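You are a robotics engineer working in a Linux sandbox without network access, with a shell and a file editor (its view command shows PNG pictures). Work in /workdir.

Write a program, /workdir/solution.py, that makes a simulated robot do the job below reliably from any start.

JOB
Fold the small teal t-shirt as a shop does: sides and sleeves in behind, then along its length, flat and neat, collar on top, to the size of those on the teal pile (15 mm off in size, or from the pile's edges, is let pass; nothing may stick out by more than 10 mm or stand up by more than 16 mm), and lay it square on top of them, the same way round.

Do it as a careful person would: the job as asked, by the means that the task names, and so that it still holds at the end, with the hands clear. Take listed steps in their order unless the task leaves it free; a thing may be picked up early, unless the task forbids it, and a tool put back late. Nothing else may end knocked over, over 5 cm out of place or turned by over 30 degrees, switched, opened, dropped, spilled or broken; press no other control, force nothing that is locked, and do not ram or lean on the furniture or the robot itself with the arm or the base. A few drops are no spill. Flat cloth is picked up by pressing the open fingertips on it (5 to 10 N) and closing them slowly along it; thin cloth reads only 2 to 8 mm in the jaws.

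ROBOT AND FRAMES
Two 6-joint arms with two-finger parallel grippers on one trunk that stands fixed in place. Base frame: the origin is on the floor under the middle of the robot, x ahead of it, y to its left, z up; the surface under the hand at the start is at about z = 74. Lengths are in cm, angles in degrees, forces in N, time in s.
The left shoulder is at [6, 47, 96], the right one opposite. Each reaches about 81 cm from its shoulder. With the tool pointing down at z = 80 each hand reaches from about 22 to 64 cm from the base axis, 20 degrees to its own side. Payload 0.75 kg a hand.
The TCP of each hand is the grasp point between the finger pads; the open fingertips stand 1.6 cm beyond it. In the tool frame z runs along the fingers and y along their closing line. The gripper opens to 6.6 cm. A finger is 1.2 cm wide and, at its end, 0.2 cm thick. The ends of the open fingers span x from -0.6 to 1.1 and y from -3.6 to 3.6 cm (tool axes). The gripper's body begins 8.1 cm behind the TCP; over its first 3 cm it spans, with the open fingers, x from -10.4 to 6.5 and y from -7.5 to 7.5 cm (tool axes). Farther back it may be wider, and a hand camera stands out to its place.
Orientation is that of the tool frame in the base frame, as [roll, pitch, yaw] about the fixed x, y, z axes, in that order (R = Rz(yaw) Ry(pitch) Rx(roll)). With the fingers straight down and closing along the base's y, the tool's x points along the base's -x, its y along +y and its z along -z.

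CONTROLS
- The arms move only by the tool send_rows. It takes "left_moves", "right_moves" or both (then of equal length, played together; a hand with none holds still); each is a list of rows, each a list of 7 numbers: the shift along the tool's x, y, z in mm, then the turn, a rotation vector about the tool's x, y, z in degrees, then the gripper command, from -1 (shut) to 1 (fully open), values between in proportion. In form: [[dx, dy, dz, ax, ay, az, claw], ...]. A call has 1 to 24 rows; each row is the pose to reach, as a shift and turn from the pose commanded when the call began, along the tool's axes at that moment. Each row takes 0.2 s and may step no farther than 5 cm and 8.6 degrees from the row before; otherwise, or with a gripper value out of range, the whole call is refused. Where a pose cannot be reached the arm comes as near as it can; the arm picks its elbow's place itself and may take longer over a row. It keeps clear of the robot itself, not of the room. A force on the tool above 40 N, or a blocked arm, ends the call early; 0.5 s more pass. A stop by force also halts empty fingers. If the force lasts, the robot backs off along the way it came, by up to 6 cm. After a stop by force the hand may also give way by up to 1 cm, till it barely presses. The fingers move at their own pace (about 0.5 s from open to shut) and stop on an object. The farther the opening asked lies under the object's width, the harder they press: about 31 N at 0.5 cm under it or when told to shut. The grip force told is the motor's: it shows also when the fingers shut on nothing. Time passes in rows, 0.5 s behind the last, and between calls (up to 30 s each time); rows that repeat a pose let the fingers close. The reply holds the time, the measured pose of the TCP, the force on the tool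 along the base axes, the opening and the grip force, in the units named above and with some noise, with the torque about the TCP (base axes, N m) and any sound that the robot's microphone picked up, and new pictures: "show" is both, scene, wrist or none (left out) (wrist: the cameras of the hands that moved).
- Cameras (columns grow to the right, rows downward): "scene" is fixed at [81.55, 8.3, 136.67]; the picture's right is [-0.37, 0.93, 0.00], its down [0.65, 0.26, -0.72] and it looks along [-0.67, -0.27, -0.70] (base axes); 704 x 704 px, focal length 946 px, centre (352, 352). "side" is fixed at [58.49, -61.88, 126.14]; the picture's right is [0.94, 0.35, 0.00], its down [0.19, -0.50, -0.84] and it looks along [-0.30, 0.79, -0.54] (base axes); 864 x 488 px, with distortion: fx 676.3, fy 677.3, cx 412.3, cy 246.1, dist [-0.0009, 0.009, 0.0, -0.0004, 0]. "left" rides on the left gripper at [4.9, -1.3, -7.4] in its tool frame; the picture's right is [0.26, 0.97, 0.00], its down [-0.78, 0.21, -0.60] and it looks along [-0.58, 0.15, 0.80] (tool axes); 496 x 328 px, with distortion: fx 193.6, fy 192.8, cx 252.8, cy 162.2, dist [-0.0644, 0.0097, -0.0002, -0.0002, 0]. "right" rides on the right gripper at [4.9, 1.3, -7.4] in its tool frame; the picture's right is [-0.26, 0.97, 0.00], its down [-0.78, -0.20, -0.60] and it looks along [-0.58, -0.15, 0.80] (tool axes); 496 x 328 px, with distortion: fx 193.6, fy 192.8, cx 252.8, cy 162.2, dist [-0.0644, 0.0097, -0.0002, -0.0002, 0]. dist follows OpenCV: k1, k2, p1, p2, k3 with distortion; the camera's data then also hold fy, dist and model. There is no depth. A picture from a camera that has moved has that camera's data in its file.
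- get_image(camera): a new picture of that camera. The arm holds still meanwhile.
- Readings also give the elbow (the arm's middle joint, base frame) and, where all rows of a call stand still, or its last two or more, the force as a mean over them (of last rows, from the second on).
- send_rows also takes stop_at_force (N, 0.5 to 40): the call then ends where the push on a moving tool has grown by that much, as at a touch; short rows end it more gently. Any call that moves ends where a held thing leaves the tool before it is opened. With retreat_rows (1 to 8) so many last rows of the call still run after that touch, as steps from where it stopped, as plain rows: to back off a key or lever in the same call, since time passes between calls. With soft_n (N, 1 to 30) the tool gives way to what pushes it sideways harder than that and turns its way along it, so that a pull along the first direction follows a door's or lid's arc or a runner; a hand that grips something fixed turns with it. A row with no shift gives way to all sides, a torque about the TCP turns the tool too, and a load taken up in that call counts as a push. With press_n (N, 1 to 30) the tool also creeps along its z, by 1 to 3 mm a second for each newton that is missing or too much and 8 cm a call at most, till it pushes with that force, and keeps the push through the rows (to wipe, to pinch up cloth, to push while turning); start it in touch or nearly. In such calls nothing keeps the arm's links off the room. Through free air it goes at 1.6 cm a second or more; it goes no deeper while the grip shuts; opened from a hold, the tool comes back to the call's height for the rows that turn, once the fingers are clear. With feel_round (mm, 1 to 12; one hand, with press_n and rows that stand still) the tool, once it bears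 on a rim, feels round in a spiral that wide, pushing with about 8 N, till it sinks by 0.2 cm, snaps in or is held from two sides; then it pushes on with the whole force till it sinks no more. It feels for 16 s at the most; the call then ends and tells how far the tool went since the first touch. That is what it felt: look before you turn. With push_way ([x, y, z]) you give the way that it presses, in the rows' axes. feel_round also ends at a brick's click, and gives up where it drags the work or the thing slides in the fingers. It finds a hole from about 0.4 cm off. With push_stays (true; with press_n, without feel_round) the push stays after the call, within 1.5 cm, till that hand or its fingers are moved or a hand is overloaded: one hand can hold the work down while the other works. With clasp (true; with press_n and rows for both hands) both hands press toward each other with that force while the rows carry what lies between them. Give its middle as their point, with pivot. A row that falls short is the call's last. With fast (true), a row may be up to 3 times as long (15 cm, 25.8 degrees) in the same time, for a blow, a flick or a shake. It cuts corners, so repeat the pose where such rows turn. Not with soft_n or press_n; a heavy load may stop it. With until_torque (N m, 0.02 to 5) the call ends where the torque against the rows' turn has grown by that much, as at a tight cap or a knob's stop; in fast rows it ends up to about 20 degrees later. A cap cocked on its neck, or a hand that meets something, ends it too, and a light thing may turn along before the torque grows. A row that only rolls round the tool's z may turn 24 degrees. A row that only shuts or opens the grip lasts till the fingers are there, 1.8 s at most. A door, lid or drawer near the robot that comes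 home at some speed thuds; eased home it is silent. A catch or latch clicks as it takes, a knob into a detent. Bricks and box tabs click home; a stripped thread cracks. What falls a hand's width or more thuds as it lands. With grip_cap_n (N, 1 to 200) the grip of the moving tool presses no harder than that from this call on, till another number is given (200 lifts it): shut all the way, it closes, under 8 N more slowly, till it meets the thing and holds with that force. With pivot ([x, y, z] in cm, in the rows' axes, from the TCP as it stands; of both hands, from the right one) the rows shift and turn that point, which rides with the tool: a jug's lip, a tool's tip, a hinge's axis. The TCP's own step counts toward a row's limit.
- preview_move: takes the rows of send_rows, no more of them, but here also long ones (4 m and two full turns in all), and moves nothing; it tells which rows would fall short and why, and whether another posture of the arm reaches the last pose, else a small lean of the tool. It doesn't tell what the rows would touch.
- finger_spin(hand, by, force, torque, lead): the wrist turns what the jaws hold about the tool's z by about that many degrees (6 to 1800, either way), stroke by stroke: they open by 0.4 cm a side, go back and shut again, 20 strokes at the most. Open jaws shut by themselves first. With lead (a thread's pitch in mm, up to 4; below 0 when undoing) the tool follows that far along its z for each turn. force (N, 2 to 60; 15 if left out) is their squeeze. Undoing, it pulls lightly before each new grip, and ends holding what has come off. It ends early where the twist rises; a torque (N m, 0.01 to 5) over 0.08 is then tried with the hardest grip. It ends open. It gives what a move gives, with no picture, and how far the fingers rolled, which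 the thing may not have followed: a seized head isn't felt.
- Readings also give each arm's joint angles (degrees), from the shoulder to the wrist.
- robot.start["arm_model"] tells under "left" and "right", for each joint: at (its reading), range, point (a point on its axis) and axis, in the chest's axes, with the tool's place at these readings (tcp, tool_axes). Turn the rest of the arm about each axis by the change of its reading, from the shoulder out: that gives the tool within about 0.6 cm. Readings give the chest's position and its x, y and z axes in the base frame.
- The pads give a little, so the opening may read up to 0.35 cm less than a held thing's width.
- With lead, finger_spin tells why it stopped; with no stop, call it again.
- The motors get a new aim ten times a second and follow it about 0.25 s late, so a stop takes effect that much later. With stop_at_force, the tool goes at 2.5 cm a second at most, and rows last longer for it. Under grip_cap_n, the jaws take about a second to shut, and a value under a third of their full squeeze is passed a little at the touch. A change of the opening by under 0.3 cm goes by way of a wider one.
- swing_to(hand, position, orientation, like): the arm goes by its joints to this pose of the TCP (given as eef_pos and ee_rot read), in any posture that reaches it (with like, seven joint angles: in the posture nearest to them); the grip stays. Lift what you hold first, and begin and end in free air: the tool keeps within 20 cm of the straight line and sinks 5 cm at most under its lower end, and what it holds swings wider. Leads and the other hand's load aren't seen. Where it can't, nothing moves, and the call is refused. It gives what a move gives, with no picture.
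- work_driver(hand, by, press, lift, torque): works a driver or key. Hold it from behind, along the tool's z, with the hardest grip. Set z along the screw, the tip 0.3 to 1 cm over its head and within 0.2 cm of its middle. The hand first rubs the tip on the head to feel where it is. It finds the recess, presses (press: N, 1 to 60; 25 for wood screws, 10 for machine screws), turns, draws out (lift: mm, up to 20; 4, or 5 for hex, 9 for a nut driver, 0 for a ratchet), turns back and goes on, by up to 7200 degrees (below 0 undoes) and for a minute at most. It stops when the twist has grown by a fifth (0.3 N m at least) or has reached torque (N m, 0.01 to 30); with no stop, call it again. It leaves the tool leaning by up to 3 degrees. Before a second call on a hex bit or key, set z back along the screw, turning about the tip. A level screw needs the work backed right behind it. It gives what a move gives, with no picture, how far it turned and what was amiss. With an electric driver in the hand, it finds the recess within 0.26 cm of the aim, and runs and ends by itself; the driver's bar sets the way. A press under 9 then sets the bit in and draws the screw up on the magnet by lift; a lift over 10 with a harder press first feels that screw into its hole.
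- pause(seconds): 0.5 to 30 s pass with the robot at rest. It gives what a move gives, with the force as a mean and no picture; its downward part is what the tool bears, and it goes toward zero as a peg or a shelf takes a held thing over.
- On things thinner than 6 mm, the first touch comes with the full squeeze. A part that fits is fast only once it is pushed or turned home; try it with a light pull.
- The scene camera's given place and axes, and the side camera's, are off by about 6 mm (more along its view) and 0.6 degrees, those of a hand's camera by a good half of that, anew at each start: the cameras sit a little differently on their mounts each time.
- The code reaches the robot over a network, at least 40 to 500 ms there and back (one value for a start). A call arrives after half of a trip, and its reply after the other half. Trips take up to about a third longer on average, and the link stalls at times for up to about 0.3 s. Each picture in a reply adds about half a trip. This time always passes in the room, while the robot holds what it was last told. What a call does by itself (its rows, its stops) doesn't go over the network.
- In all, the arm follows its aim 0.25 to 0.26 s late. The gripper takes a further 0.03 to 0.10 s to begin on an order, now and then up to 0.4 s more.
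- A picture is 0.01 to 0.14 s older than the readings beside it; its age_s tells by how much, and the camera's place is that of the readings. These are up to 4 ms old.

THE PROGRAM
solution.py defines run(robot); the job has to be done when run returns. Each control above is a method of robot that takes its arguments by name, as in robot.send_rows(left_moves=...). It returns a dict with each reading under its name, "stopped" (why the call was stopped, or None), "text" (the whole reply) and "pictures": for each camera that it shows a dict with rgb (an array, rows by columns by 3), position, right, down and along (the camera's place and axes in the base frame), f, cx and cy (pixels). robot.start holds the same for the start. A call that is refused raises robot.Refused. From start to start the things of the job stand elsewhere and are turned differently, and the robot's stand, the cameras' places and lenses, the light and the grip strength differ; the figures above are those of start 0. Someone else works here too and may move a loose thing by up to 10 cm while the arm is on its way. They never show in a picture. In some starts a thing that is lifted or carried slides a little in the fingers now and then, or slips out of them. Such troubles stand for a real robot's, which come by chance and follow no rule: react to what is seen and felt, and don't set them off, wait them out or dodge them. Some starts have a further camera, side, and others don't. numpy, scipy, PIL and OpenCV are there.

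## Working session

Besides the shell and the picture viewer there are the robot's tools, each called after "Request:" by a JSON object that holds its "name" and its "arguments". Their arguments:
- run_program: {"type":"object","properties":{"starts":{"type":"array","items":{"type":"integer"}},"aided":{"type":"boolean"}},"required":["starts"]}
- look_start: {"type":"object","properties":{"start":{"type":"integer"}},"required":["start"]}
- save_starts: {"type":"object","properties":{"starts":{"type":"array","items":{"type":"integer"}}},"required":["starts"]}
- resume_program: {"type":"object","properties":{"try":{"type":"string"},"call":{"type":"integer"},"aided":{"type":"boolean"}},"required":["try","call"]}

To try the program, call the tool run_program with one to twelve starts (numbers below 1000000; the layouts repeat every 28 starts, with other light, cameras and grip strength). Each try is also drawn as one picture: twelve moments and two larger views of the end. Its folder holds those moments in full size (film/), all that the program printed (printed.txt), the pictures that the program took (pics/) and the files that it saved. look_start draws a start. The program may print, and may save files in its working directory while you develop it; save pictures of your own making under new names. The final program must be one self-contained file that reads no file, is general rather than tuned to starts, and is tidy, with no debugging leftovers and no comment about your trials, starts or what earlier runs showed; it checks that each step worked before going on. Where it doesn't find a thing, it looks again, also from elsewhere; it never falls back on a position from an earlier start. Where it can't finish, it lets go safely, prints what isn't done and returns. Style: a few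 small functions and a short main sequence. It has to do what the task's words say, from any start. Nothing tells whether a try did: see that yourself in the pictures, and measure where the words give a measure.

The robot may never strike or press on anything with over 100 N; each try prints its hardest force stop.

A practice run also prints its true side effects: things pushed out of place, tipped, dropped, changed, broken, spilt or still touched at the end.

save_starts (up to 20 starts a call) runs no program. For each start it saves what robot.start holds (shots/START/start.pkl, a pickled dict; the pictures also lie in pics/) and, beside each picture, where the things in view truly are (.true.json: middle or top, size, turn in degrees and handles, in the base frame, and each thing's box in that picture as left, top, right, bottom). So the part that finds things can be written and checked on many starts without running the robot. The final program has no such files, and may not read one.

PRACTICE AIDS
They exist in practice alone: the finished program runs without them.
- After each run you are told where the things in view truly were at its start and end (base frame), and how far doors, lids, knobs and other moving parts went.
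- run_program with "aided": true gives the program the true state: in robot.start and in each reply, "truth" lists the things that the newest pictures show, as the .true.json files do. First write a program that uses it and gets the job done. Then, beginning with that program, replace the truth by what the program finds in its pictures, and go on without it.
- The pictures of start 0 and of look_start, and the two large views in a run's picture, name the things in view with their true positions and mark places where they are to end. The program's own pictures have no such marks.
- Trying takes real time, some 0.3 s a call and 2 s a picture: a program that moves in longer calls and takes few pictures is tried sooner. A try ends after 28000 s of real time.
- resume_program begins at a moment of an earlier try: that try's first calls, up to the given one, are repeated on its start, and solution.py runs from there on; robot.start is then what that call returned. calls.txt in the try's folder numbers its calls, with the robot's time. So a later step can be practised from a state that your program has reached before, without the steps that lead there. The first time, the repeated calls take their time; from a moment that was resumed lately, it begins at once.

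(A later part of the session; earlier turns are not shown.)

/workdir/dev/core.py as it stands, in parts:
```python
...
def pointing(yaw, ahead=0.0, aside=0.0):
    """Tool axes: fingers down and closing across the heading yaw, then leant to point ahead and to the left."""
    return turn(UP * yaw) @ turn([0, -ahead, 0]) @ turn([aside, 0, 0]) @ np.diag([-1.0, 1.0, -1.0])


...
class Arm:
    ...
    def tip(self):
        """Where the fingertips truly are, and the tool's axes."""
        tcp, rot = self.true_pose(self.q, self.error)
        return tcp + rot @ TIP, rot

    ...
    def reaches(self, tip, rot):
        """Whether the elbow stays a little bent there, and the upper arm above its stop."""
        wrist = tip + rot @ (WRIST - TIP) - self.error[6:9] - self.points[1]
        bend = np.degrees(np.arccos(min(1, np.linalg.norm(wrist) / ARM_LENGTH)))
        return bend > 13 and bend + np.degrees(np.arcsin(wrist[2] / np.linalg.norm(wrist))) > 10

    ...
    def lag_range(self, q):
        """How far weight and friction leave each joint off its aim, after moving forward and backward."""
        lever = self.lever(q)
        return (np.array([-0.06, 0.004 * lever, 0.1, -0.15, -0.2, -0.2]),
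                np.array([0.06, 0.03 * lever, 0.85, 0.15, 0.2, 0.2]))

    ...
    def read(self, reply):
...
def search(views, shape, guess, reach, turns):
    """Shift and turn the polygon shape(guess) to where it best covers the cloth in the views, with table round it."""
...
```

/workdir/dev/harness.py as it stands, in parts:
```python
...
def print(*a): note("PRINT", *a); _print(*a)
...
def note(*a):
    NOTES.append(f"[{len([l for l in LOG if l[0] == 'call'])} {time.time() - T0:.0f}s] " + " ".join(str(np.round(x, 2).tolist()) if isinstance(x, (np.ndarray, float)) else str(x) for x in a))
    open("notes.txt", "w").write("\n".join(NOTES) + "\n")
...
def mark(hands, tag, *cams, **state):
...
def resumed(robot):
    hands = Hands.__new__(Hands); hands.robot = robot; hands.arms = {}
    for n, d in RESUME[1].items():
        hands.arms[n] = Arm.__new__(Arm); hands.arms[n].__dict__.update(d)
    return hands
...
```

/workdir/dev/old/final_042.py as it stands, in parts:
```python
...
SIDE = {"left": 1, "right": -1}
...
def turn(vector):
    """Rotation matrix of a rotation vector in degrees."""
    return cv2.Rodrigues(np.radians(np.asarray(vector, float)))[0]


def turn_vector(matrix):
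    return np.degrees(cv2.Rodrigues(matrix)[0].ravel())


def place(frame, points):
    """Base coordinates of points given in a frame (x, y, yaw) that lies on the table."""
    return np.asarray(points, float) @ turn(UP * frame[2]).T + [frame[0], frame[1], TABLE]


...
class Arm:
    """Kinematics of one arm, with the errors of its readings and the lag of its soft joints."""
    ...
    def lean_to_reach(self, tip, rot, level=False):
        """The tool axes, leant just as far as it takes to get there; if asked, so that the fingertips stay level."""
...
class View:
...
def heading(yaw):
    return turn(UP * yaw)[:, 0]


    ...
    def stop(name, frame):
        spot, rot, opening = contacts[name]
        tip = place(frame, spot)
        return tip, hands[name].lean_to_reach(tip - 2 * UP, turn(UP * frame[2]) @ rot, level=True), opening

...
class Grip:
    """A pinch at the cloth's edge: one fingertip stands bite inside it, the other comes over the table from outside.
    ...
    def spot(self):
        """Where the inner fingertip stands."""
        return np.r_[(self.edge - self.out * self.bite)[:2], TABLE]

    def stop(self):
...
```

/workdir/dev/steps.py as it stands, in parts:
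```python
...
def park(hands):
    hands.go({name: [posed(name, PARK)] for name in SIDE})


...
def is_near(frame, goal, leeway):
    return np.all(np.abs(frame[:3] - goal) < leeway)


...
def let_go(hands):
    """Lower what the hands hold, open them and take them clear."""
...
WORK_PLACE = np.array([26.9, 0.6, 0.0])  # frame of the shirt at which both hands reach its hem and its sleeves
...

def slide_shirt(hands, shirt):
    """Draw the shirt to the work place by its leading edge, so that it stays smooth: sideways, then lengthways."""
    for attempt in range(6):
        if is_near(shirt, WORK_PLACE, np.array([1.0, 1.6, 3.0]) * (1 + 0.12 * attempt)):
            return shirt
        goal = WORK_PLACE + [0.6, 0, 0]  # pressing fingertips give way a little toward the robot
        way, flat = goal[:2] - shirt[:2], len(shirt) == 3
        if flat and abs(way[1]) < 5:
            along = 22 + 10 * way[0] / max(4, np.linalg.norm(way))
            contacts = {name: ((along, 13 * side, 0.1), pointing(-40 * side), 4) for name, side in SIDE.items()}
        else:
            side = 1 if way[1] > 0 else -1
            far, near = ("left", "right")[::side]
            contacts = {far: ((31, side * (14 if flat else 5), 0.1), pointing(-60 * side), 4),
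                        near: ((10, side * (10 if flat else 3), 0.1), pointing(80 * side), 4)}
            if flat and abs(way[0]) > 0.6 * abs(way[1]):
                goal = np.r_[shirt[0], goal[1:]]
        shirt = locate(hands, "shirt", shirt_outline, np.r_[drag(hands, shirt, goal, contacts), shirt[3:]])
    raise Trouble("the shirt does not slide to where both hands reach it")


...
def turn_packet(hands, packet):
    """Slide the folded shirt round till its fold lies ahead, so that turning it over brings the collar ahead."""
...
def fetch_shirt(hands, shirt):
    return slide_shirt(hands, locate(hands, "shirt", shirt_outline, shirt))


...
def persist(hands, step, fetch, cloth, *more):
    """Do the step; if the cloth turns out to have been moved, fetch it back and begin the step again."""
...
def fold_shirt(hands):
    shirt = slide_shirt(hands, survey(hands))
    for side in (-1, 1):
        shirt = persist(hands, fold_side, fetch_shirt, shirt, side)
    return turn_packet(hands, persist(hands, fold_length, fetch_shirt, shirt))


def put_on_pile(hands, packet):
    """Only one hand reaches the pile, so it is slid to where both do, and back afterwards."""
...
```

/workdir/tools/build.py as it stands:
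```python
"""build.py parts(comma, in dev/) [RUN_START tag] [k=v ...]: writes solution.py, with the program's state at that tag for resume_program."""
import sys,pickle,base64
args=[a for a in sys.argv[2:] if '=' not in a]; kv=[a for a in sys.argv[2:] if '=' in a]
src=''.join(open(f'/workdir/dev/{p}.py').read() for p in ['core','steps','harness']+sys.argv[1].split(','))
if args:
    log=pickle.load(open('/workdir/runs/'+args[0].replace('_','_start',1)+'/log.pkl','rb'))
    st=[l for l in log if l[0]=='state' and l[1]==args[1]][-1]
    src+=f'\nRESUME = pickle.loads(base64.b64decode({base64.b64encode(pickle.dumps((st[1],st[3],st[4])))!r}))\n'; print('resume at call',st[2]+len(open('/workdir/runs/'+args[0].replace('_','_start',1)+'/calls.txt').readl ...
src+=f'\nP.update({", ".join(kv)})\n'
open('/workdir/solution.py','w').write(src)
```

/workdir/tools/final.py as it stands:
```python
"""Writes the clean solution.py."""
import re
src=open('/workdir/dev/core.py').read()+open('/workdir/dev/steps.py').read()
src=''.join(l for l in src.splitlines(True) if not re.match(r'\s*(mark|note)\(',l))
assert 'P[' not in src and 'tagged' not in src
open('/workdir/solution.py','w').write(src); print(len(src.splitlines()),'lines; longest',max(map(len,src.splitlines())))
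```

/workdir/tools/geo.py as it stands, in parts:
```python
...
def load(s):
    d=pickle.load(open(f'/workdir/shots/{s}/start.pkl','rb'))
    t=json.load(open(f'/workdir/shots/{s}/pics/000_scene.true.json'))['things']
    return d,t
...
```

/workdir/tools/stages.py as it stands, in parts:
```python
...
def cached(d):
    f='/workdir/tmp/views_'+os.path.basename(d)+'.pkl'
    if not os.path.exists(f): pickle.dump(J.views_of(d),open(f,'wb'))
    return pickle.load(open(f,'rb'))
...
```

```bash
cd /workdir && cat > tmp/reach.py <<'E'
import sys,pickle,numpy as np,importlib.util
spec=importlib.util.spec_from_file_location('S','/workdir/dev/old/final_042.py'); S=importlib.util.module_from_spec(spec); spec.loader.exec_module(S)
st=pickle.load(open('/workdir/shots/1037/start.pkl','rb')); A={n:S.Arm(n,st) for n in S.SIDE}
def lean(arm,tip,rot):
    try: return np.linalg.norm(S.turn_vector(arm.lean_to_reach(tip,rot)@rot.T))
    except S.Trouble: return 99
def length(strip):
    yaw,ahead=strip[2],S.heading(strip[2]); out=[]
    for name,side in S.SIDE.items():
        g=S.Grip(A[name],S.place(strip,(0,side*(7.8-1.1),0.4)),yaw-120*side,-side,bite=1.8,least=0.17,lean=38,dip=3)
        reach=(S.place(strip,(S.CROSS_CREASE,0,0))-g.spot())@ahead
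        out.append(lean(A[name],g.spot()+2*reach*ahead+S.UP*2.2,S.turn(S.UP*-60*g.side)@g.stop()[1]))
    return max(out)
for x in (25,26,27,27.5,28,29):
    print('x',x)
    for yaw in (-8,-5,-3,0,3,5,8):
        print('  yaw',f'{yaw:3d}',' '.join(f'{length(np.array([x,y,yaw])):4.0f}' for y in (-4,-3,-2,-1,0,1,2,3,4)))
E
python tmp/reach.py
```

```text
x 25
  yaw  -8   99   99   99   99   99   23   17   14   11
  yaw  -5   99   99   99   20   15   12    9    7    5
  yaw  -3   99   22   16   13    9    7    5    3    4
  yaw   0   13   10    7    5    2    5    7   10   13
  yaw   3    4    3    5    7    9   13   16   22   99
  yaw   5    5    7    9   12   15   20   99   99   99
  yaw   8   11   14   18   22   99   99   99   99   99
x 26
  yaw  -8   99   99   99   99   99   99   26   19   16
  yaw  -5   99   99   99   99   23   17   14   11    8
  yaw  -3   99   99   99   18   14   11    9    6    9
  yaw   0   20   15   11    9    6    8   11   15   20
  yaw   3    9    6    9   11   14   18   27   99   99
  yaw   5    8   11   14   17   23   99   99   99   99
  yaw   8   16   19   26   99   99   99   99   99   99
x 27
  yaw  -8   99   99   99   99   99   99   99   99   22
  yaw  -5   99   99   99   99   99   27   20   16   13
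  yaw  -3   99   99   99   99   21   16   13   10   13
  yaw   0   99   24   17   13   10   13   17   24   99
  yaw   3   13   10   13   16   21   99   99   99   99
  yaw   5   13   16   19   27   99   99   99   99   99
  yaw   8   22   99   99   99   99   99   99   99   99
x 27.5
  yaw  -8   99   99   99   99   99   99   99   99   28
  yaw  -5   99   99   99   99   99   99   24   19   15
  yaw  -3   99   99   99   99   99   20   16   13   17
  yaw   0   99   99   22   16   13   16   21   99   99
  yaw   3   17   13   16   20   99   99   99   99   99
  yaw   5   15   19   24   99   99   99   99   99   99
  yaw   8   28   99   99   99   99   99   99   99   99
x 28
  yaw  -8   99   99   99   99   99   99   99   99   99
  yaw  -5   99   99   99   99   99   99   99   23   18
  yaw  -3   99   99   99   99   99   25   19   16   21
  yaw   0   99   99   99   20   16   20   99   99   99
  yaw   3   21   16   19   25   99   99   99   99   99
  yaw   5   18   23   99   99   99   99   99   99   99
  yaw   8   99   99   99   99   99   99   99   99   99
x 29
  yaw  -8   99   99   99   99   99   99   99   99   99
  yaw  -5   99   99   99   99   99   99   99   99   28
  yaw  -3   99   99   99   99   99   99   99   99   99
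  yaw   0   99   99   99   99   24   99   99   99   99
  yaw   3   99   99   99   99   99   99   99   99   99
  yaw   5   28   99   99   99   99   99   99   99   99
  yaw   8   99   99   99   99   99   99   99   99   99
```

```bash
cd /workdir && cat >> tmp/reach.py <<'E'
print()
def ok(f,al,yw,ln): return all(A[n].reaches(S.place(f,(al,6.7*s,2)),S.pointing(-yw*s,ln)) for n,s in S.SIDE.items())
rng=np.random.default_rng(0); F=rng.uniform([25,-4,-7],[29,4,7],(500,3)); L=np.array([length(f) for f in F])
for p in [(40,45,55),(40,45,60),(40,40,60),(40,45,65),(39.5,45,55),(39.5,45,60),(39.5,50,55)]:
    o=np.array([ok(f,*p) for f in F]); print(p,'max lean accepted',L[o].max().round(),'min lean refused',L[~o].min().round())
import glob,re,ast
for tag in ('shirt','side-1','side1'):
    X=[]
    for n in sorted(glob.glob('/workdir/runs/0[234]*/notes.txt')):
        l=[x for x in open(n) if f'] fit {tag} [' in x]
        if l: X.append((n.split('/')[-2],ast.literal_eval(re.search(r'fit \S+ (\[.*?\])',l[-1]).group(1))[:3]))
    a=np.array([x for _,x in X]); print(tag,len(X),a.mean(0).round(2),a.std(0).round(2),a.min(0),a.max(0))
    print('   refused',[(n,x) for n,x in X if not ok(np.array(x),40,45,60) or not S.is_near(np.array(x),S.WORK_PLACE,np.array([1,1.6,3])*2.5)])
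E
python tmp/reach.py | tail -14
```

```text
(40, 45, 55) max lean accepted 22.0 min lean refused 20.0
(40, 45, 60) max lean accepted 24.0 min lean refused 21.0
(40, 40, 60) max lean accepted 99.0 min lean refused 99.0
(40, 45, 65) max lean accepted 23.0 min lean refused 20.0
(39.5, 45, 55) max lean accepted 99.0 min lean refused 26.0
(39.5, 45, 60) max lean accepted 99.0 min lean refused 99.0
(39.5, 50, 55) max lean accepted 22.0 min lean refused 19.0
shirt 96 [26.87  0.42  0.  ] [0.38 0.67 1.09] [25.77 -0.88 -3.28] [27.63  1.88  2.29]
   refused []
side-1 96 [26.54 -1.02  1.43] [0.47 0.89 1.47] [25.1  -3.88 -2.01] [27.45  1.15  6.94]
   refused [('020_start15', [26.52, -3.88, 6.94]), ('020_start27', [26.56, -3.88, 6.43])]
side1 95 [26.08 -0.07  0.52] [0.48 0.89 1.44] [24.63 -3.07 -2.2 ] [27.12  1.76  6.52]
   refused []
```

```bash
cd /workdir && cp dev/steps.py dev/old/steps_042.py && python - <<'E'
s=open('dev/steps.py').read()
old=s[s.index('def slide_shirt(hands, shirt):'):s.index('        if flat and abs(way[1]) < 5:')]
new='''def collar_in_reach(hands, shirt):
    """Whether both hands get to the shoulders, where they are to lay the hem."""
    return all(hands[name].reaches(place(shirt, (40, 6.7 * side, 2)), pointing(-45 * side, 55))
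               for name, side in SIDE.items())


def slide_shirt(hands, shirt):
    """Draw the shirt to the work place by its leading edge, so that it stays smooth: sideways, then lengthways."""
    flat = len(shirt) == 3
    leeway = np.array([1.0, 1.6, 3.0] if flat else [2.4, 4.5, 10.0])
    for attempt in range(6):
        if is_near(shirt, WORK_PLACE, leeway * (1 + 0.12 * attempt)) and collar_in_reach(hands, shirt):
            return shirt
        goal = WORK_PLACE + [0.6 * flat, 0, 0]  # pressing fingertips give way a little toward the robot
        way = goal[:2] - shirt[:2]
'''
print(old)
s=s.replace(old,new)
a='        shirt = persist(hands, fold_side, fetch_shirt, shirt, side)\n'
assert a in s
s=s.replace(a,'        shirt = slide_shirt(hands, persist(hands, fold_side, fetch_shirt, shirt, side))\n')
open('dev/steps.py','w').write(s)
E
cat dev/r2.py | head -40; sed -n 520,570p dev/steps.py
```

```text
def slide_shirt(hands, shirt):
    """Draw the shirt to the work place by its leading edge, so that it stays smooth: sideways, then lengthways."""
    for attempt in range(6):
        if is_near(shirt, WORK_PLACE, np.array([1.0, 1.6, 3.0]) * (1 + 0.12 * attempt)):
            return shirt
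        goal = WORK_PLACE + [0.6, 0, 0]  # pressing fingertips give way a little toward the robot
        way, flat = goal[:2] - shirt[:2], len(shirt) == 3

def report(hands, pile, tag):
    mark(hands, tag, "left")
    loc = lambda p: np.round((np.array(p) - [pile[0], pile[1], 80.1]) @ turn(UP * pile[2]), 1).tolist()
    t = [x for x in hands.robot.truth if "neck" in x]
    if t:
        t = t[0]
        _print(tag, "neck", loc(t["neck"]), "mid", loc(t["centre"]), "cuff z", loc(t["own_corners"][2])[2], loc(t["own_corners"][3])[2], "top", round(t["top_z"] - 80.1, 1))
def pat2(hands, frame, height, along, across, opening, force, lean, rows=7):
    downward = {"press_n": force, "push_way": (-UP @ pointing(0, lean)).tolist()}
    stops = {name: (place(frame, (along, side * across, height)), pointing(frame[2] - 90 * side, lean), opening) for name, side in SIDE.items()}
    hands.go({name: [raised(stop, 4), stop] for name, stop in stops.items()}, 12)
    hands.move({name: [(*hands[name].tip(), opening)] * rows for name in SIDE}, **downward)
    z = [round(float(hands[n].tip()[0][2]) - 80.1, 1) for n in SIDE]
    hands.go({name: [raised(stop, 4)] for name, stop in stops.items()}, 10)
    return z
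def _run(robot):
    hands = resumed(robot)
    pile = np.array(P["pile"])
    report(hands, pile, "start")
    for p in P["more"]:
        z = pat2(hands, pile, PILE_HEIGHT + 1.8, *p)
        report(hands, pile, f"{p} z {z}")
    top, off = inspect_stack(hands, pile)
    _print("top", np.round(turn(-UP * pile[2]) @ (top[:3] - pile), 1), np.round(2 * top[3:], 1))


def fetch_packet(hands, packet):
    return turn_packet(hands, locate(hands, "folded shirt", packet_outline, packet))


def persist(hands, step, fetch, cloth, *more):
    """Do the step; if the cloth turns out to have been moved, fetch it back and begin the step again."""
    for _ in range(2):
        try:
            return step(hands, cloth, *more)
        except Moved:
            let_go(hands)
            cloth = fetch(hands, cloth)
    return step(hands, cloth, *more)


def fold_shirt(hands):
    shirt = slide_shirt(hands, survey(hands))
    for side in (-1, 1):
        shirt = slide_shirt(hands, persist(hands, fold_side, fetch_shirt, shirt, side))
    return turn_packet(hands, persist(hands, fold_length, fetch_shirt, shirt))


def put_on_pile(hands, packet):
    """Only one hand reaches the pile, so it is slid to where both do, and back afterwards."""
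    home = find_pile(hands)
    pile = move_pile(hands, home, shared_place(home), pile_outline, (2.2, 2.2, 10))
    try:
        persist(hands, stack, fetch_packet, packet, pile)
        sizes = square_up(hands, pile)
    except Trouble:
        let_go(hands)
        move_pile(hands, pile, home, pile_outline, HOME_LEEWAY)
        raise
    move_pile(hands, np.r_[pile, sizes], home, stacked_outline, HOME_LEEWAY)


def run(robot):
    hands = Hands(robot)
    left_to_do = "folding the shirt and laying it on the pile"
    try:
        packet = fold_shirt(hands)
        left_to_do = "laying the shirt on the pile, with the pile in its place"
        put_on_pile(hands, packet)
        park(hands)
        mark(hands, "done", "side", "scene")
    except (Trouble, robot.Refused) as trouble:
        print(f"Not done: {left_to_do}; {trouble}.")
        let_go(hands)
```

```bash
cd /workdir && python - <<'E'
s=open('dev/steps.py').read()
s=s.replace('''        shirt = slide_shirt(hands, persist(hands, fold_side, fetch_shirt, shirt, side))
    return turn_packet(hands, persist(hands, fold_length, fetch_shirt, shirt))
''','''        shirt = persist(hands, fold_side, fetch_shirt, shirt, side)
    strip = slide_shirt(hands, shirt)
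    return turn_packet(hands, persist(hands, fold_length, fetch_shirt, strip))
''').replace('[2.4, 4.5, 10.0]','[2.4, 4.5, 8.0]')
open('dev/steps.py','w').write(s)
E
cat > dev/r3.py <<'E'

def _run(robot):
    hands = resumed(robot)
    for arm in hands.arms.values():
        arm.read(robot.start)
        arm.aim = arm.q - np.mean(arm.lag_range(arm.q), 0)
        arm.goal = arm.tip()
    park(hands)
    try:
        strip = fetch_shirt(hands, np.array([27.5, -2.4, 11.2, 6.8, 8.8, 7.7, 9.3]))
        _print("strip", strip.round(1))
        packet = turn_packet(hands, persist(hands, fold_length, fetch_shirt, strip))
        _print("packet", packet.round(1))
        put_on_pile(hands, packet)
        park(hands)
        mark(hands, "done", "side", "scene")
    except Trouble as t:
        print("Not done", t)
        let_go(hands)
E
python tools/build.py r3 && python - <<'E'
import sys,pickle,base64
sys.path[:0]=['/workdir/dev','/workdir/tools']
from stages import *
V,arms=cached('/workdir/runs/042_start1037')
st=('x',{n:dict(a.__dict__) for n,a in arms.items()},{})
print(st[1]['left'].keys())
open('/workdir/solution.py','a').write(f'\nRESUME = pickle.loads(base64.b64decode({base64.b64encode(pickle.dumps(st))!r}))\n')
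E
diff <(sed -n '/^class Arm/,/^class Hands/p' dev/old/final_025.py) <(sed -n '/^class Arm/,/^class Hands/p' dev/core.py); python -c "
import importlib.util
spec=importlib.util.spec_from_file_location('S','/workdir/solution.py'); S=importlib.util.module_from_spec(spec); spec.loader.exec_module(S); print('ok', S.RESUME[1]['left']['error'].round(2))"
```

```text
dict_keys(['name', 'axes', 'points', 'zero', 'limits', 'tool', 'tcp', 'error', 'q', 'aim', 'gap', 'opening', 'goal', 'sunk'])
ok [ 0.35 -0.14  0.19 -1.85  1.73  1.61  0.13 -0.12  0.04  0.27  0.09 -0.02
  0.3  -0.03 -0.29 -0.31]
```

Request:
{"name": "resume_program", "arguments": {"try": "042_start1037", "call": 101, "aided": true}}

```text
start 1037: the program ran to its end; ended at 525 s after 219 calls; force stops 0; side effects: none; picture: runs/044_start1037/film.png
truly, at the start (base frame, cm): small teal t-shirt middle [42.5, -3.0, 74.2], its own corners (two of the hem, then the upper outer ends) [[22.7, -18.9, 74.2], [21.3, 11.2, 74.3], [51.6, 20.5, 74.3], [53.6, -25.5, 74.3]], the middle of its top edge [60.5, -2.2, 74.2], 100% lying open; folded teal t-shirt middle [34.5, -43.9, 79.1], turned -87.0 degrees; folded teal t-shirt middle [33.9, -43.7, 77.0], turned -86.0 degrees; folded teal t-shirt middle [34.6, -44.4, 75.0], turned -89.0 degrees
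truly, at the end (base frame, cm): small teal t-shirt middle [33.7, -44.4, 81.0], its own corners (two of the hem, then the upper outer ends) [[43.9, -38.9, 81.7], [43.5, -49.5, 80.7], [38.8, -42.8, 80.7], [36.1, -45.3, 81.1]], the middle of its top edge [42.9, -44.4, 80.9], 31% lying open; folded teal t-shirt middle [34.2, -44.1, 79.1], turned -90.0 degrees; folded teal t-shirt middle [33.7, -44.1, 77.0], turned -89.0 degrees; folded teal t-shirt middle [34.0, -44.3, 75.0], turned -89.0 degrees
strip [27.6 -0.7  0.3  6.1  7.8 10.2 10.3]
packet [ 38.1  11.1 177.3   9.8   9.3   9.2]
Not done: matching the pile; the shirt is 20.0 by 21.7 cm, a corner 0.2 cm off.
```

View /workdir/runs/044_start1037/film.png

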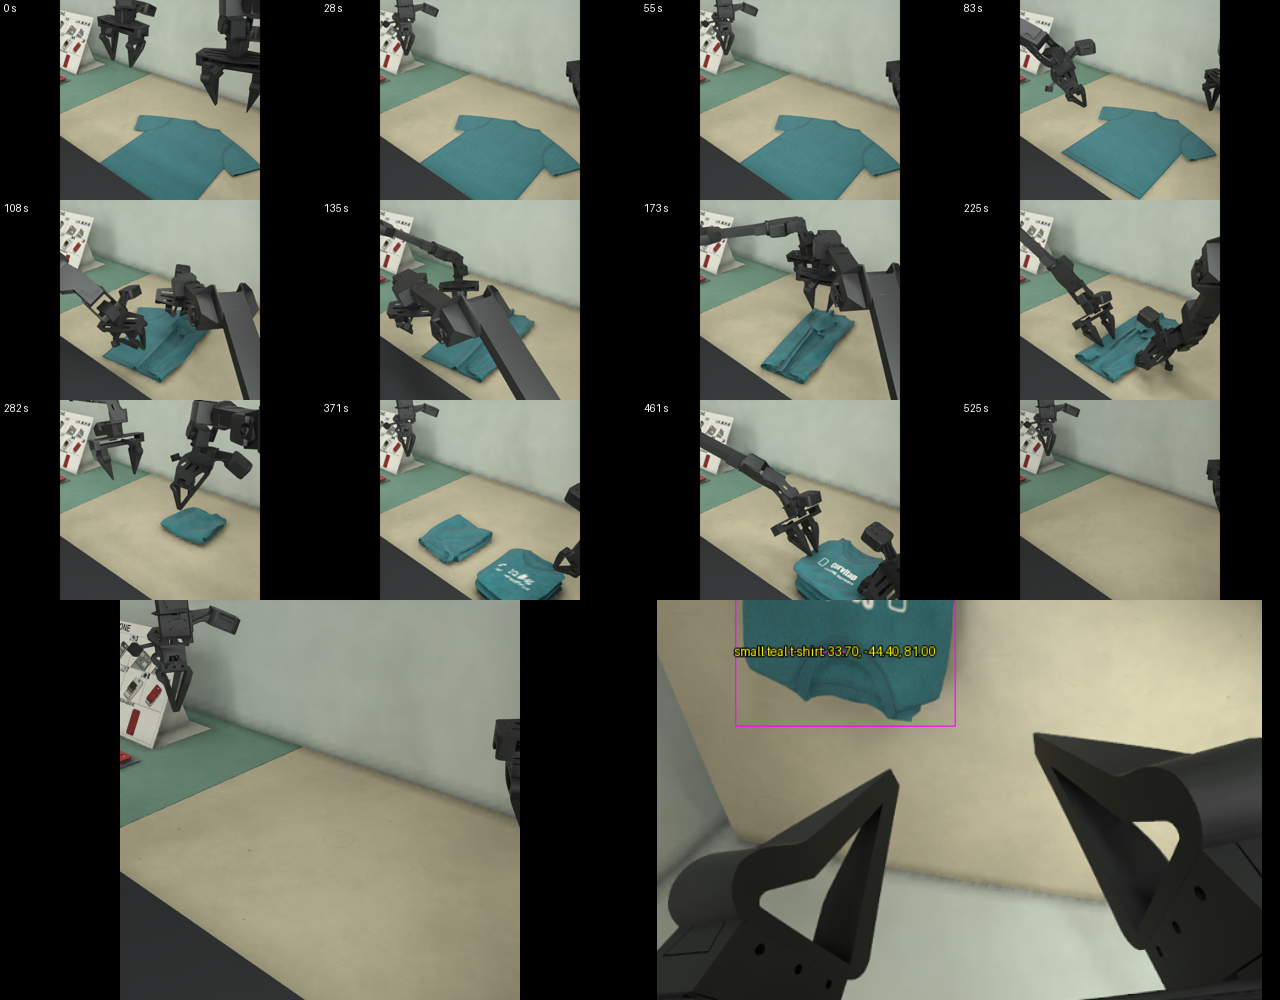

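```bash
cd /workdir && python tools/final.py && grep -n "fit \|dragged\|!!\|off \|end" runs/044_start1037/notes.txt | cut -c1-200; diff solution.py dev/old/final_042.py
```

```text
970 lines; longest 120
1:[0 752s] {'off': 1.4, 'cfold': 9.55, 'hfold': 9.1, 'roll': 22, 'sb': 1.6, 'hu': 1.7, 'hb': 1.75, 'lay': 1.7, 'lin': 1.1, 'lb': 1.8, 'uf': 20.65, 'tv': 6, 'tb': 3.5, 'end': -9.85, 'hdip': 4.5, 'lv': 
3:[7 770s] fit side1 [27.49, -2.28, 11.01, 6.9, 8.77, 7.58, 9.37] [0.87] guess [27.5, -2.4, 11.2] start [27.5, -2.4, 11.2]
4:[7 770s] fit side1 t 168.6 l [53.22, 11.05, 94.97] err [0.22, 0.05, -0.03] gap 6.59 Fz -3.3 r [52.99, -11.43, 94.72] err [-0.01, -0.43, -0.28] gap 6.59 Fz -2.3
6:[11 865s] dragged t 181.6 l [58.56, 5.34, 74.69] err [0.66, -0.26, 0.11] gap 3.99 Fz 9.7 r [36.93, 3.72, 74.55] err [0.03, 0.12, 0.03] gap 4.01 Fz 6.9
8:[19 901s] fit side1 [27.55, -2.09, 4.03, 6.76, 8.13, 9.15, 9.87] [0.88] guess [27.57, 0.3, 0.07] start [26.61, -0.75, 3.07]
9:[19 901s] fit side1 t 193.1 l [52.76, 11.27, 95.51] err [-0.24, 0.27, 0.51] gap 6.59 Fz -2.7 r [53.09, -11.31, 95.27] err [0.09, -0.31, 0.27] gap 6.59 Fz -2.9
11:[23 992s] dragged t 204.9 l [58.71, 5.17, 74.71] err [0.81, -0.43, -0.09] gap 3.99 Fz 11.3 r [37.27, 3.57, 74.53] err [0.37, -0.03, 0.05] gap 3.99 Fz 6.1
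13:[31 1034s] fit side1 [27.55, -0.67, 0.29, 6.05, 7.79, 10.21, 10.3] [0.86] guess [27.73, 0.08, 0.17] start [26.73, 0.08, 0.17]
14:[31 1034s] fit side1 t 216.2 l [52.94, 11.16, 95.37] err [-0.06, 0.16, 0.37] gap 6.59 Fz -3.3 r [53.16, -11.39, 95.02] err [0.16, -0.39, 0.02] gap 6.59 Fz -3.7
43:[76 1633s] fit packet [58.61, 0.81, -0.28, 9.87, 9.01, 8.6] [0.8] guess [57.55, 0.74, 0.29] start [58.55, 0.74, 3.29]
44:[82 1643s] fit packet [58.66, 0.84, 0.09, 9.81, 8.99, 8.67] [0.8] guess [57.55, 0.74, 0.29] start [58.55, 0.74, 3.29]
45:[82 1643s] fit packet t 289.2 l [29.96, 13.91, 100.11] err [-0.04, -0.09, 0.11] gap 6.59 Fz 1.9 r [30.0, -14.2, 100.15] err [-0.0, -0.2, 0.15] gap 6.59 Fz 2.3
47:[87 1874s] dragged t 308.1 l [36.6, 10.55, 74.7] err [-1.4, -0.45, -0.67] gap 6.59 Fz 6.2 r [37.71, -31.82, 100.0] err [-0.29, 0.18, -0.0] gap 6.59 Fz -0.1
49:[94 1912s] fit turned [35.74, 11.03, 104.2, 9.67, 9.92, 8.47] [0.9] guess [36.6, 10.55, 108.21] start [35.6, 11.55, 105.21]
50:[94 1912s] fit turned t 317.1 l [52.94, 11.11, 94.79] err [-0.06, 0.11, -0.21] gap 6.59 Fz -2.8 r [53.15, -11.32, 94.61] err [0.15, -0.32, -0.39] gap 6.59 Fz -2.9
52:[98 2040s] dragged t 330.8 l [38.25, 10.78, 74.78] err [0.25, -0.22, -0.55] gap 6.59 Fz 4.5 r [38.19, -31.89, 99.96] err [0.19, 0.11, -0.04] gap 6.59 Fz 0.9
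54:[105 2078s] fit turned [38.09, 11.1, 177.34, 9.81, 9.31, 9.24] [0.83] guess [38.25, 10.78, 179.52] start [38.25, 10.78, 176.52]
55:[105 2078s] fit turned t 340.0 l [53.07, 11.1, 95.15] err [0.07, 0.1, 0.15] gap 6.59 Fz -4.1 r [52.96, -10.95, 94.74] err [-0.04, 0.05, -0.26] gap 6.59 Fz -3.8
58:[114 2103s] fit pile [34.32, -44.15, 3.08] [0.61, 0.32, 0.31, 0.92, 0.84, 0.33, 0.37, 0.73] guess [38.0, -43.0, 0.0] start [34.0, -44.0, -156.0]
59:[114 2103s] fit pile t 357.7 l [37.9, 31.83, 99.97] err [-0.1, -0.17, -0.03] gap 6.59 Fz 1.2 r [33.1, -40.38, 94.2] err [-0.2, -0.05, -0.03] gap 6.59 Fz 1.4
67:[128 2160s] fit pile [34.86, -17.11, -6.01] [0.95] guess [35.0, -17.0, -6.0] start [35.0, -17.0, -3.0]
68:[128 2160s] fit pile t 386.7 l [37.86, 31.93, 100.08] err [-0.14, -0.07, 0.08] gap 6.59 Fz 0.3 r [30.72, -14.32, 93.99] err [0.42, 0.0, -0.24] gap 6.59 Fz 1.1
121:[202 3059s] fit stack [34.96, -17.17, -5.55, 10.0, 9.09, 10.87] [0.85] guess [34.86, -17.11, -6.01] start [35.86, -17.11, -6.01]
122:[202 3059s] fit stack t 492.0 l [38.25, 31.88, 100.27] err [0.25, -0.12, 0.27] gap 6.55 Fz -0.3 r [30.36, -14.47, 94.04] err [0.2, -0.04, -0.19] gap 6.59 Fz 0.7
125:[202 3059s] off 0.21
126:[202 3059s] off 0.21
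133:[216 3224s] fit pile [34.22, -44.5, 0.0, 9.99, 9.11, 10.82] [0.85] guess [34.32, -44.15, 3.08] start [34.32, -45.15, 3.08]
134:[216 3224s] fit pile t 521.8 l [38.32, 31.85, 100.31] err [0.32, -0.15, 0.31] gap 6.55 Fz -0.1 r [29.83, -41.34, 94.17] err [0.2, 0.13, -0.06] gap 6.59 Fz 1.8
140:[219 3228s] end
714,719d713
< def collar_in_reach(hands, shirt):
<     """Whether both hands get to the shoulders, where they are to lay the hem."""
<     return all(hands[name].reaches(place(shirt, (40, 6.7 * side, 2)), pointing(-45 * side, 55))
<                for name, side in SIDE.items())
< 
< 
722,723d715
<     flat = len(shirt) == 3
<     leeway = np.array([1.0, 1.6, 3.0] if flat else [2.4, 4.5, 8.0])
725c717
<         if is_near(shirt, WORK_PLACE, leeway * (1 + 0.12 * attempt)) and collar_in_reach(hands, shirt):
---
>         if is_near(shirt, WORK_PLACE, np.array([1.0, 1.6, 3.0]) * (1 + 0.12 * attempt)):
727,728c719,720
<         goal = WORK_PLACE + [0.6 * flat, 0, 0]  # pressing fingertips give way a little toward the robot
<         way = goal[:2] - shirt[:2]
---
>         goal = WORK_PLACE + [0.6, 0, 0]  # pressing fingertips give way a little toward the robot
>         way, flat = goal[:2] - shirt[:2], len(shirt) == 3
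942,943c934
<     strip = slide_shirt(hands, shirt)
<     return turn_packet(hands, persist(hands, fold_length, fetch_shirt, strip))
---
>     return turn_packet(hands, persist(hands, fold_length, fetch_shirt, shirt))
```

```bash
cd /workdir && python tools/build.py v39 && timeout 100 python tools/dry.py 3 27 2>&1 | cut -c1-200; python tools/final.py && cp solution.py dev/old/final_045.py && python -m pyflakes solution.py 2>&1 | head; grep -c "mark(\|note(\|pickle\|open(" solution.py
```

```text
3 t 495 l margin [99  0 34 78 14 41] q5 11 [131 4s] laid3 t 194.8 l [ q2 [0 0s] {'off': 1.4, 'cfold r margin [98  0 29 78 14 18] q5 12 [131 4s] laid3 t 194.8 l [ q2 [285 7s] patted t 447.0 l 
27 t 524 l margin [100   0  34  77  14  41] q5 17 [142 5s] laid3 t 219.0 l [ q2 [0 0s] {'off': 1.4, 'cfold r margin [98  0 28 76 14 13] q5 7 [142 5s] laid3 t 219.0 l [ q2 [312 7s] ov pile t 509.8 l
970 lines; longest 120
python3.13: No module named pyflakes
0
```

Request:
{"name": "run_program", "arguments": {"starts": [1044,1045,1046,1047,1048,1049,1050,1051,1052,1053,1054,1055]}}

```text
start 1044: the program ran to its end; ended at 480 s after 274 calls; force stops 0; side effects: none; picture: runs/045_start1044/film.png
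truly, at the start (base frame, cm): small teal t-shirt middle [43.6, -1.8, 74.2], its own corners (two of the hem, then the upper outer ends) [[25.3, -19.5, 74.2], [21.2, 10.3, 74.3], [50.5, 22.3, 74.3], [56.7, -23.3, 74.3]], the middle of its top edge [61.4, 0.6, 74.2], 100% lying open; folded teal t-shirt middle [35.0, -37.4, 79.1], turned -95.0 degrees; folded teal t-shirt middle [34.4, -37.4, 77.0], turned -94.0 degrees; folded teal t-shirt middle [34.9, -38.0, 75.0], turned -96.0 degrees
truly, at the end (base frame, cm): small teal t-shirt middle [35.0, -38.3, 81.2], its own corners (two of the hem, then the upper outer ends) [[43.3, -34.3, 80.7], [40.2, -44.4, 80.9], [40.2, -34.8, 81.0], [38.3, -44.8, 82.1]], the middle of its top edge [45.3, -41.6, 79.4], 30% lying open; folded teal t-shirt middle [35.2, -37.2, 79.1], turned -98.0 degrees; folded teal t-shirt middle [34.6, -37.1, 77.0], turned -97.0 degrees; folded teal t-shirt middle [35.0, -37.5, 75.0], turned -98.0 degrees
Not done: matching the pile; the shirt is 20.6 by 19.9 cm, a corner 1.0 cm off.

start 1045: the program ran to its end; ended at 582 s after 248 calls; force stops 0; side effects: none; picture: runs/045_start1045/film.png
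truly, at the start (base frame, cm): small teal t-shirt middle [39.9, -12.0, 74.2], its own corners (two of the hem, then the upper outer ends) [[19.9, -27.8, 74.2], [18.9, 2.4, 74.3], [49.2, 11.4, 74.3], [50.8, -34.6, 74.3]], the middle of its top edge [57.9, -11.4, 74.2], 100% lying open; folded teal t-shirt middle [34.9, -47.1, 79.1], turned -112.0 degrees; folded teal t-shirt middle [34.0, -46.9, 77.0], turned -110.0 degrees
truly, at the end (base frame, cm): small teal t-shirt middle [33.8, -46.3, 81.2], its own corners (two of the hem, then the upper outer ends) [[42.0, -47.5, 80.6], [39.6, -53.7, 80.6], [38.6, -44.5, 81.1], [35.6, -52.2, 81.4]], the middle of its top edge [43.3, -50.2, 80.3], 29% lying open; folded teal t-shirt middle [34.9, -46.8, 79.1], turned -114.0 degrees; folded teal t-shirt middle [34.0, -46.5, 77.0], turned -113.0 degrees; folded teal t-shirt middle [34.3, -46.7, 75.0], turned -113.0 degrees

start 1046: the program ran to its end; ended at 500 s after 236 calls; force stops 0; side effects: none; picture: runs/045_start1046/film.png
truly, at the start (base frame, cm): small teal t-shirt middle [44.9, -2.0, 74.2], its own corners (two of the hem, then the upper outer ends) [[24.9, -17.8, 74.2], [23.9, 12.4, 74.3], [54.2, 21.4, 74.3], [55.8, -24.6, 74.3]], the middle of its top edge [62.9, -1.4, 74.2], 100% lying open; folded teal t-shirt middle [40.2, -38.5, 79.1], turned -114.0 degrees; folded teal t-shirt middle [39.3, -38.4, 77.0], turned -113.0 degrees; folded teal t-shirt middle [39.6, -39.1, 75.0], turned -115.0 degrees
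truly, at the end (base frame, cm): small teal t-shirt middle [38.5, -38.2, 81.1], its own corners (two of the hem, then the upper outer ends) [[47.9, -38.6, 81.1], [44.9, -46.9, 80.6], [43.0, -36.6, 81.0], [39.1, -43.6, 81.5]], the middle of its top edge [47.4, -41.7, 80.3], 28% lying open; folded teal t-shirt middle [39.6, -38.3, 79.1], turned -115.0 degrees; folded teal t-shirt middle [38.7, -38.0, 77.0], turned -114.0 degrees; folded teal t-shirt middle [38.9, -38.3, 75.0], turned -116.0 degrees

start 1047: the program ran to its end; ended at 469 s after 237 calls; force stops 0; side effects: none; picture: runs/045_start1047/film.png
truly, at the start (base frame, cm): small teal t-shirt middle [40.7, 2.9, 74.2], its own corners (two of the hem, then the upper outer ends) [[20.6, -12.6, 74.2], [19.8, 17.5, 74.2], [50.2, 26.2, 74.3], [51.3, -19.9, 74.3]], the middle of its top edge [58.7, 3.4, 74.2], 100% lying open; folded teal t-shirt middle [29.6, -37.3, 79.1], turned -96.0 degrees; folded teal t-shirt middle [29.0, -37.3, 77.0], turned -94.0 degrees; folded teal t-shirt middle [29.6, -37.9, 75.0], turned -97.0 degrees
truly, at the end (base frame, cm): small teal t-shirt middle [31.2, -37.7, 81.3], its own corners (two of the hem, then the upper outer ends) [[40.0, -34.5, 80.5], [39.1, -41.3, 80.6], [36.2, -34.2, 81.3], [33.4, -41.9, 81.4]], the middle of its top edge [41.2, -40.3, 80.0], 28% lying open; folded teal t-shirt middle [31.5, -37.4, 79.1], turned -99.0 degrees; folded teal t-shirt middle [30.9, -37.2, 77.0], turned -97.0 degrees; folded teal t-shirt middle [31.2, -37.6, 75.0], turned -98.0 degrees

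start 1048: the program ran to its end; ended at 504 s after 235 calls; force stops 0; side effects: none; picture: runs/045_start1048/film.png
truly, at the start (base frame, cm): small teal t-shirt middle [44.9, -2.0, 74.2], its own corners (two of the hem, then the upper outer ends) [[24.9, -17.8, 74.2], [23.9, 12.4, 74.3], [54.2, 21.4, 74.3], [55.8, -24.6, 74.3]], the middle of its top edge [62.9, -1.4, 74.2], 100% lying open; folded teal t-shirt middle [45.5, -37.9, 79.1], turned -71.0 degrees; folded teal t-shirt middle [44.9, -37.7, 77.0], turned -70.0 degrees; folded teal t-shirt middle [45.7, -38.0, 75.0], turned -72.0 degrees
truly, at the end (base frame, cm): small teal t-shirt middle [44.6, -38.4, 81.2], its own corners (two of the hem, then the upper outer ends) [[51.1, -30.0, 80.9], [54.3, -40.8, 80.7], [47.0, -33.0, 81.2], [48.4, -40.6, 81.5]], the middle of its top edge [54.0, -35.1, 80.3], 29% lying open; folded teal t-shirt middle [45.6, -38.0, 79.1], turned -73.0 degrees; folded teal t-shirt middle [45.0, -37.7, 77.0], turned -71.0 degrees; folded teal t-shirt middle [45.3, -37.7, 75.0], turned -73.0 degrees

start 1049: the program ran to its end; ended at 483 s after 248 calls; force stops 0; side effects: none; picture: runs/045_start1049/film.png
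truly, at the start (base frame, cm): small teal t-shirt middle [44.9, -12.0, 74.2], its own corners (two of the hem, then the upper outer ends) [[24.9, -27.8, 74.2], [23.9, 2.4, 74.3], [54.2, 11.4, 74.3], [55.8, -34.6, 74.3]], the middle of its top edge [62.9, -11.4, 74.2], 100% lying open; folded teal t-shirt middle [44.8, -47.9, 79.1], turned -93.0 degrees; folded teal t-shirt middle [44.2, -47.9, 77.0], turned -92.0 degrees; folded teal t-shirt middle [44.7, -48.4, 75.0], turned -95.0 degrees
truly, at the end (base frame, cm): small teal t-shirt middle [43.8, -47.7, 81.1], its own corners (two of the hem, then the upper outer ends) [[52.1, -44.9, 81.0], [51.5, -51.7, 81.4], [50.7, -47.0, 81.8], [46.1, -51.6, 81.4]], the middle of its top edge [53.4, -47.3, 80.4], 29% lying open; folded teal t-shirt middle [45.0, -47.6, 79.1], turned -95.0 degrees; folded teal t-shirt middle [44.4, -47.5, 77.0], turned -93.0 degrees; folded teal t-shirt middle [44.8, -47.4, 75.0], turned -94.0 degrees

start 1050: the program ran to its end; ended at 475 s after 261 calls; force stops 0; side effects: none; picture: runs/045_start1050/film.png
truly, at the start (base frame, cm): small teal t-shirt middle [40.9, 4.0, 74.2], its own corners (two of the hem, then the upper outer ends) [[19.5, -9.8, 74.2], [21.4, 20.3, 74.2], [52.4, 26.3, 74.3], [49.5, -19.6, 74.3]], the middle of its top edge [58.9, 2.8, 74.2], 100% lying open; folded teal t-shirt middle [32.7, -37.7, 79.1], turned -110.0 degrees; folded teal t-shirt middle [31.8, -37.5, 77.0], turned -109.0 degrees; folded teal t-shirt middle [32.2, -38.2, 75.0], turned -111.0 degrees
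truly, at the end (base frame, cm): small teal t-shirt middle [32.1, -38.0, 81.2], its own corners (two of the hem, then the upper outer ends) [[40.6, -38.2, 80.7], [38.7, -43.9, 80.6], [38.4, -37.1, 81.1], [34.5, -44.6, 82.1]], the middle of its top edge [41.2, -42.5, 80.2], 28% lying open; folded teal t-shirt middle [32.6, -37.7, 79.1], turned -113.0 degrees; folded teal t-shirt middle [31.7, -37.5, 77.0], turned -111.0 degrees; folded teal t-shirt middle [32.0, -37.9, 75.0], turned -112.0 degrees

start 1051: the program ran to its end; ended at 458 s after 232 calls; force stops 0; side effects: none; picture: runs/045_start1051/film.png
truly, at the start (base frame, cm): small teal t-shirt middle [45.1, -7.7, 74.2], its own corners (two of the hem, then the upper outer ends) [[25.5, -23.9, 74.2], [23.8, 6.2, 74.3], [53.8, 15.9, 74.3], [56.5, -30.1, 74.3]], the middle of its top edge [63.1, -6.6, 74.2], 100% lying open; folded teal t-shirt middle [42.1, -48.8, 79.1], turned -121.0 degrees; folded teal t-shirt middle [41.1, -48.5, 77.0], turned -119.0 degrees; folded teal t-shirt middle [41.3, -49.1, 75.0], turned -122.0 degrees
truly, at the end (base frame, cm): small teal t-shirt middle [42.4, -49.5, 81.2], its own corners (two of the hem, then the upper outer ends) [[52.9, -49.6, 80.5], [46.6, -57.5, 80.6], [48.6, -48.4, 81.0], [42.5, -54.8, 82.3]], the middle of its top edge [51.3, -54.6, 80.2], 29% lying open; folded teal t-shirt middle [43.1, -49.5, 79.1], turned -122.0 degrees; folded teal t-shirt middle [42.1, -49.1, 77.0], turned -121.0 degrees; folded teal t-shirt middle [42.3, -49.5, 75.0], turned -123.0 degrees

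start 1052: the program ran to its end; ended at 529 s after 237 calls; force stops 0; side effects: none; picture: runs/045_start1052/film.png
truly, at the start (base frame, cm): small teal t-shirt middle [39.3, 1.5, 74.2], its own corners (two of the hem, then the upper outer ends) [[19.3, -14.2, 74.2], [18.3, 15.9, 74.3], [48.7, 24.8, 74.3], [50.1, -21.2, 74.3]], the middle of its top edge [57.3, 2.1, 74.2], 100% lying open; folded teal t-shirt middle [43.1, -39.7, 79.1], turned -85.0 degrees; folded teal t-shirt middle [42.5, -39.4, 77.0], turned -84.0 degrees; folded teal t-shirt middle [43.2, -40.0, 75.0], turned -87.0 degrees
truly, at the end (base frame, cm): small teal t-shirt middle [42.3, -40.2, 81.3], its own corners (two of the hem, then the upper outer ends) [[49.7, -36.8, 81.6], [51.1, -44.8, 80.6], [45.8, -35.4, 81.3], [47.1, -44.2, 81.5]], the middle of its top edge [52.1, -38.1, 80.5], 28% lying open; folded teal t-shirt middle [43.2, -39.7, 79.1], turned -88.0 degrees; folded teal t-shirt middle [42.6, -39.4, 77.0], turned -86.0 degrees; folded teal t-shirt middle [43.0, -39.8, 75.0], turned -87.0 degrees

start 1053: the program ran to its end; ended at 533 s after 242 calls; force stops 0; side effects: none; picture: runs/045_start1053/film.png
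truly, at the start (base frame, cm): small teal t-shirt middle [39.6, -6.1, 74.2], its own corners (two of the hem, then the upper outer ends) [[19.5, -21.6, 74.2], [18.7, 8.5, 74.3], [49.1, 17.2, 74.3], [50.2, -28.9, 74.3]], the middle of its top edge [57.6, -5.6, 74.2], 100% lying open; folded teal t-shirt middle [35.9, -47.8, 79.1], turned -86.0 degrees; folded teal t-shirt middle [35.3, -47.5, 77.0], turned -84.0 degrees; folded teal t-shirt middle [36.0, -48.1, 75.0], turned -87.0 degrees
truly, at the end (base frame, cm): small teal t-shirt middle [35.0, -47.5, 81.1], its own corners (two of the hem, then the upper outer ends) [[43.7, -40.0, 80.7], [44.5, -50.4, 80.7], [39.2, -43.4, 80.7], [38.4, -51.8, 81.5]], the middle of its top edge [44.9, -47.3, 80.5], 29% lying open; folded teal t-shirt middle [36.2, -46.9, 79.1], turned -87.0 degrees; folded teal t-shirt middle [35.6, -46.6, 77.0], turned -86.0 degrees; folded teal t-shirt middle [35.9, -46.6, 75.0], turned -85.0 degrees
Not done: matching the pile; the shirt is 20.1 by 19.6 cm, a corner 1.0 cm off.

start 1054: the program ran to its end; ended at 485 s after 261 calls; force stops 0; side effects: none; picture: runs/045_start1054/film.png
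truly, at the start (base frame, cm): small teal t-shirt middle [39.9, -7.0, 74.2], its own corners (two of the hem, then the upper outer ends) [[19.9, -22.8, 74.2], [18.9, 7.4, 74.3], [49.2, 16.4, 74.3], [50.8, -29.6, 74.3]], the middle of its top edge [57.9, -6.4, 74.2], 100% lying open; folded teal t-shirt middle [37.3, -43.3, 79.1], turned -92.0 degrees; folded teal t-shirt middle [36.8, -43.3, 77.0], turned -91.0 degrees; folded teal t-shirt middle [37.3, -43.9, 75.0], turned -93.0 degrees
truly, at the end (base frame, cm): small teal t-shirt middle [36.7, -42.0, 81.2], its own corners (two of the hem, then the upper outer ends) [[44.3, -40.3, 81.1], [44.4, -46.4, 80.8], [40.2, -38.1, 81.3], [41.2, -46.5, 81.5]], the middle of its top edge [47.0, -42.6, 80.3], 29% lying open; folded teal t-shirt middle [37.8, -42.7, 79.1], turned -95.0 degrees; folded teal t-shirt middle [37.3, -42.6, 77.0], turned -93.0 degrees; folded teal t-shirt middle [37.7, -42.4, 75.0], turned -93.0 degrees

start 1055: the program ran to its end; ended at 516 s after 256 calls; force stops 0; side effects: gift tee is still touched; picture: runs/045_start1055/film.png
truly, at the start (base frame, cm): small teal t-shirt middle [39.9, -7.0, 74.2], its own corners (two of the hem, then the upper outer ends) [[19.9, -22.8, 74.2], [18.9, 7.4, 74.3], [49.2, 16.4, 74.3], [50.8, -29.6, 74.3]], the middle of its top edge [57.9, -6.4, 74.2], 100% lying open; folded teal t-shirt middle [30.1, -37.5, 79.1], turned -89.0 degrees; folded teal t-shirt middle [29.5, -37.4, 77.0], turned -88.0 degrees; folded teal t-shirt middle [30.2, -38.0, 75.0], turned -90.0 degrees
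truly, at the end (base frame, cm): small teal t-shirt middle [35.1, 28.5, 85.1], its own corners (two of the hem, then the upper outer ends) [[35.0, 33.2, 76.6], [34.6, 23.6, 74.6], [35.5, 27.3, 74.2], [38.0, 30.3, 84.5]], the middle of its top edge [33.2, 34.5, 83.6], 14% lying open; folded teal t-shirt middle [31.6, -37.6, 79.1], turned -92.0 degrees; folded teal t-shirt middle [31.1, -37.5, 77.0], turned -90.0 degrees; folded teal t-shirt middle [31.5, -37.8, 75.0], turned -92.0 degrees
Not done: matching the pile; the shirt is 18.0 by 15.8 cm, a corner 0.4 cm off.
```

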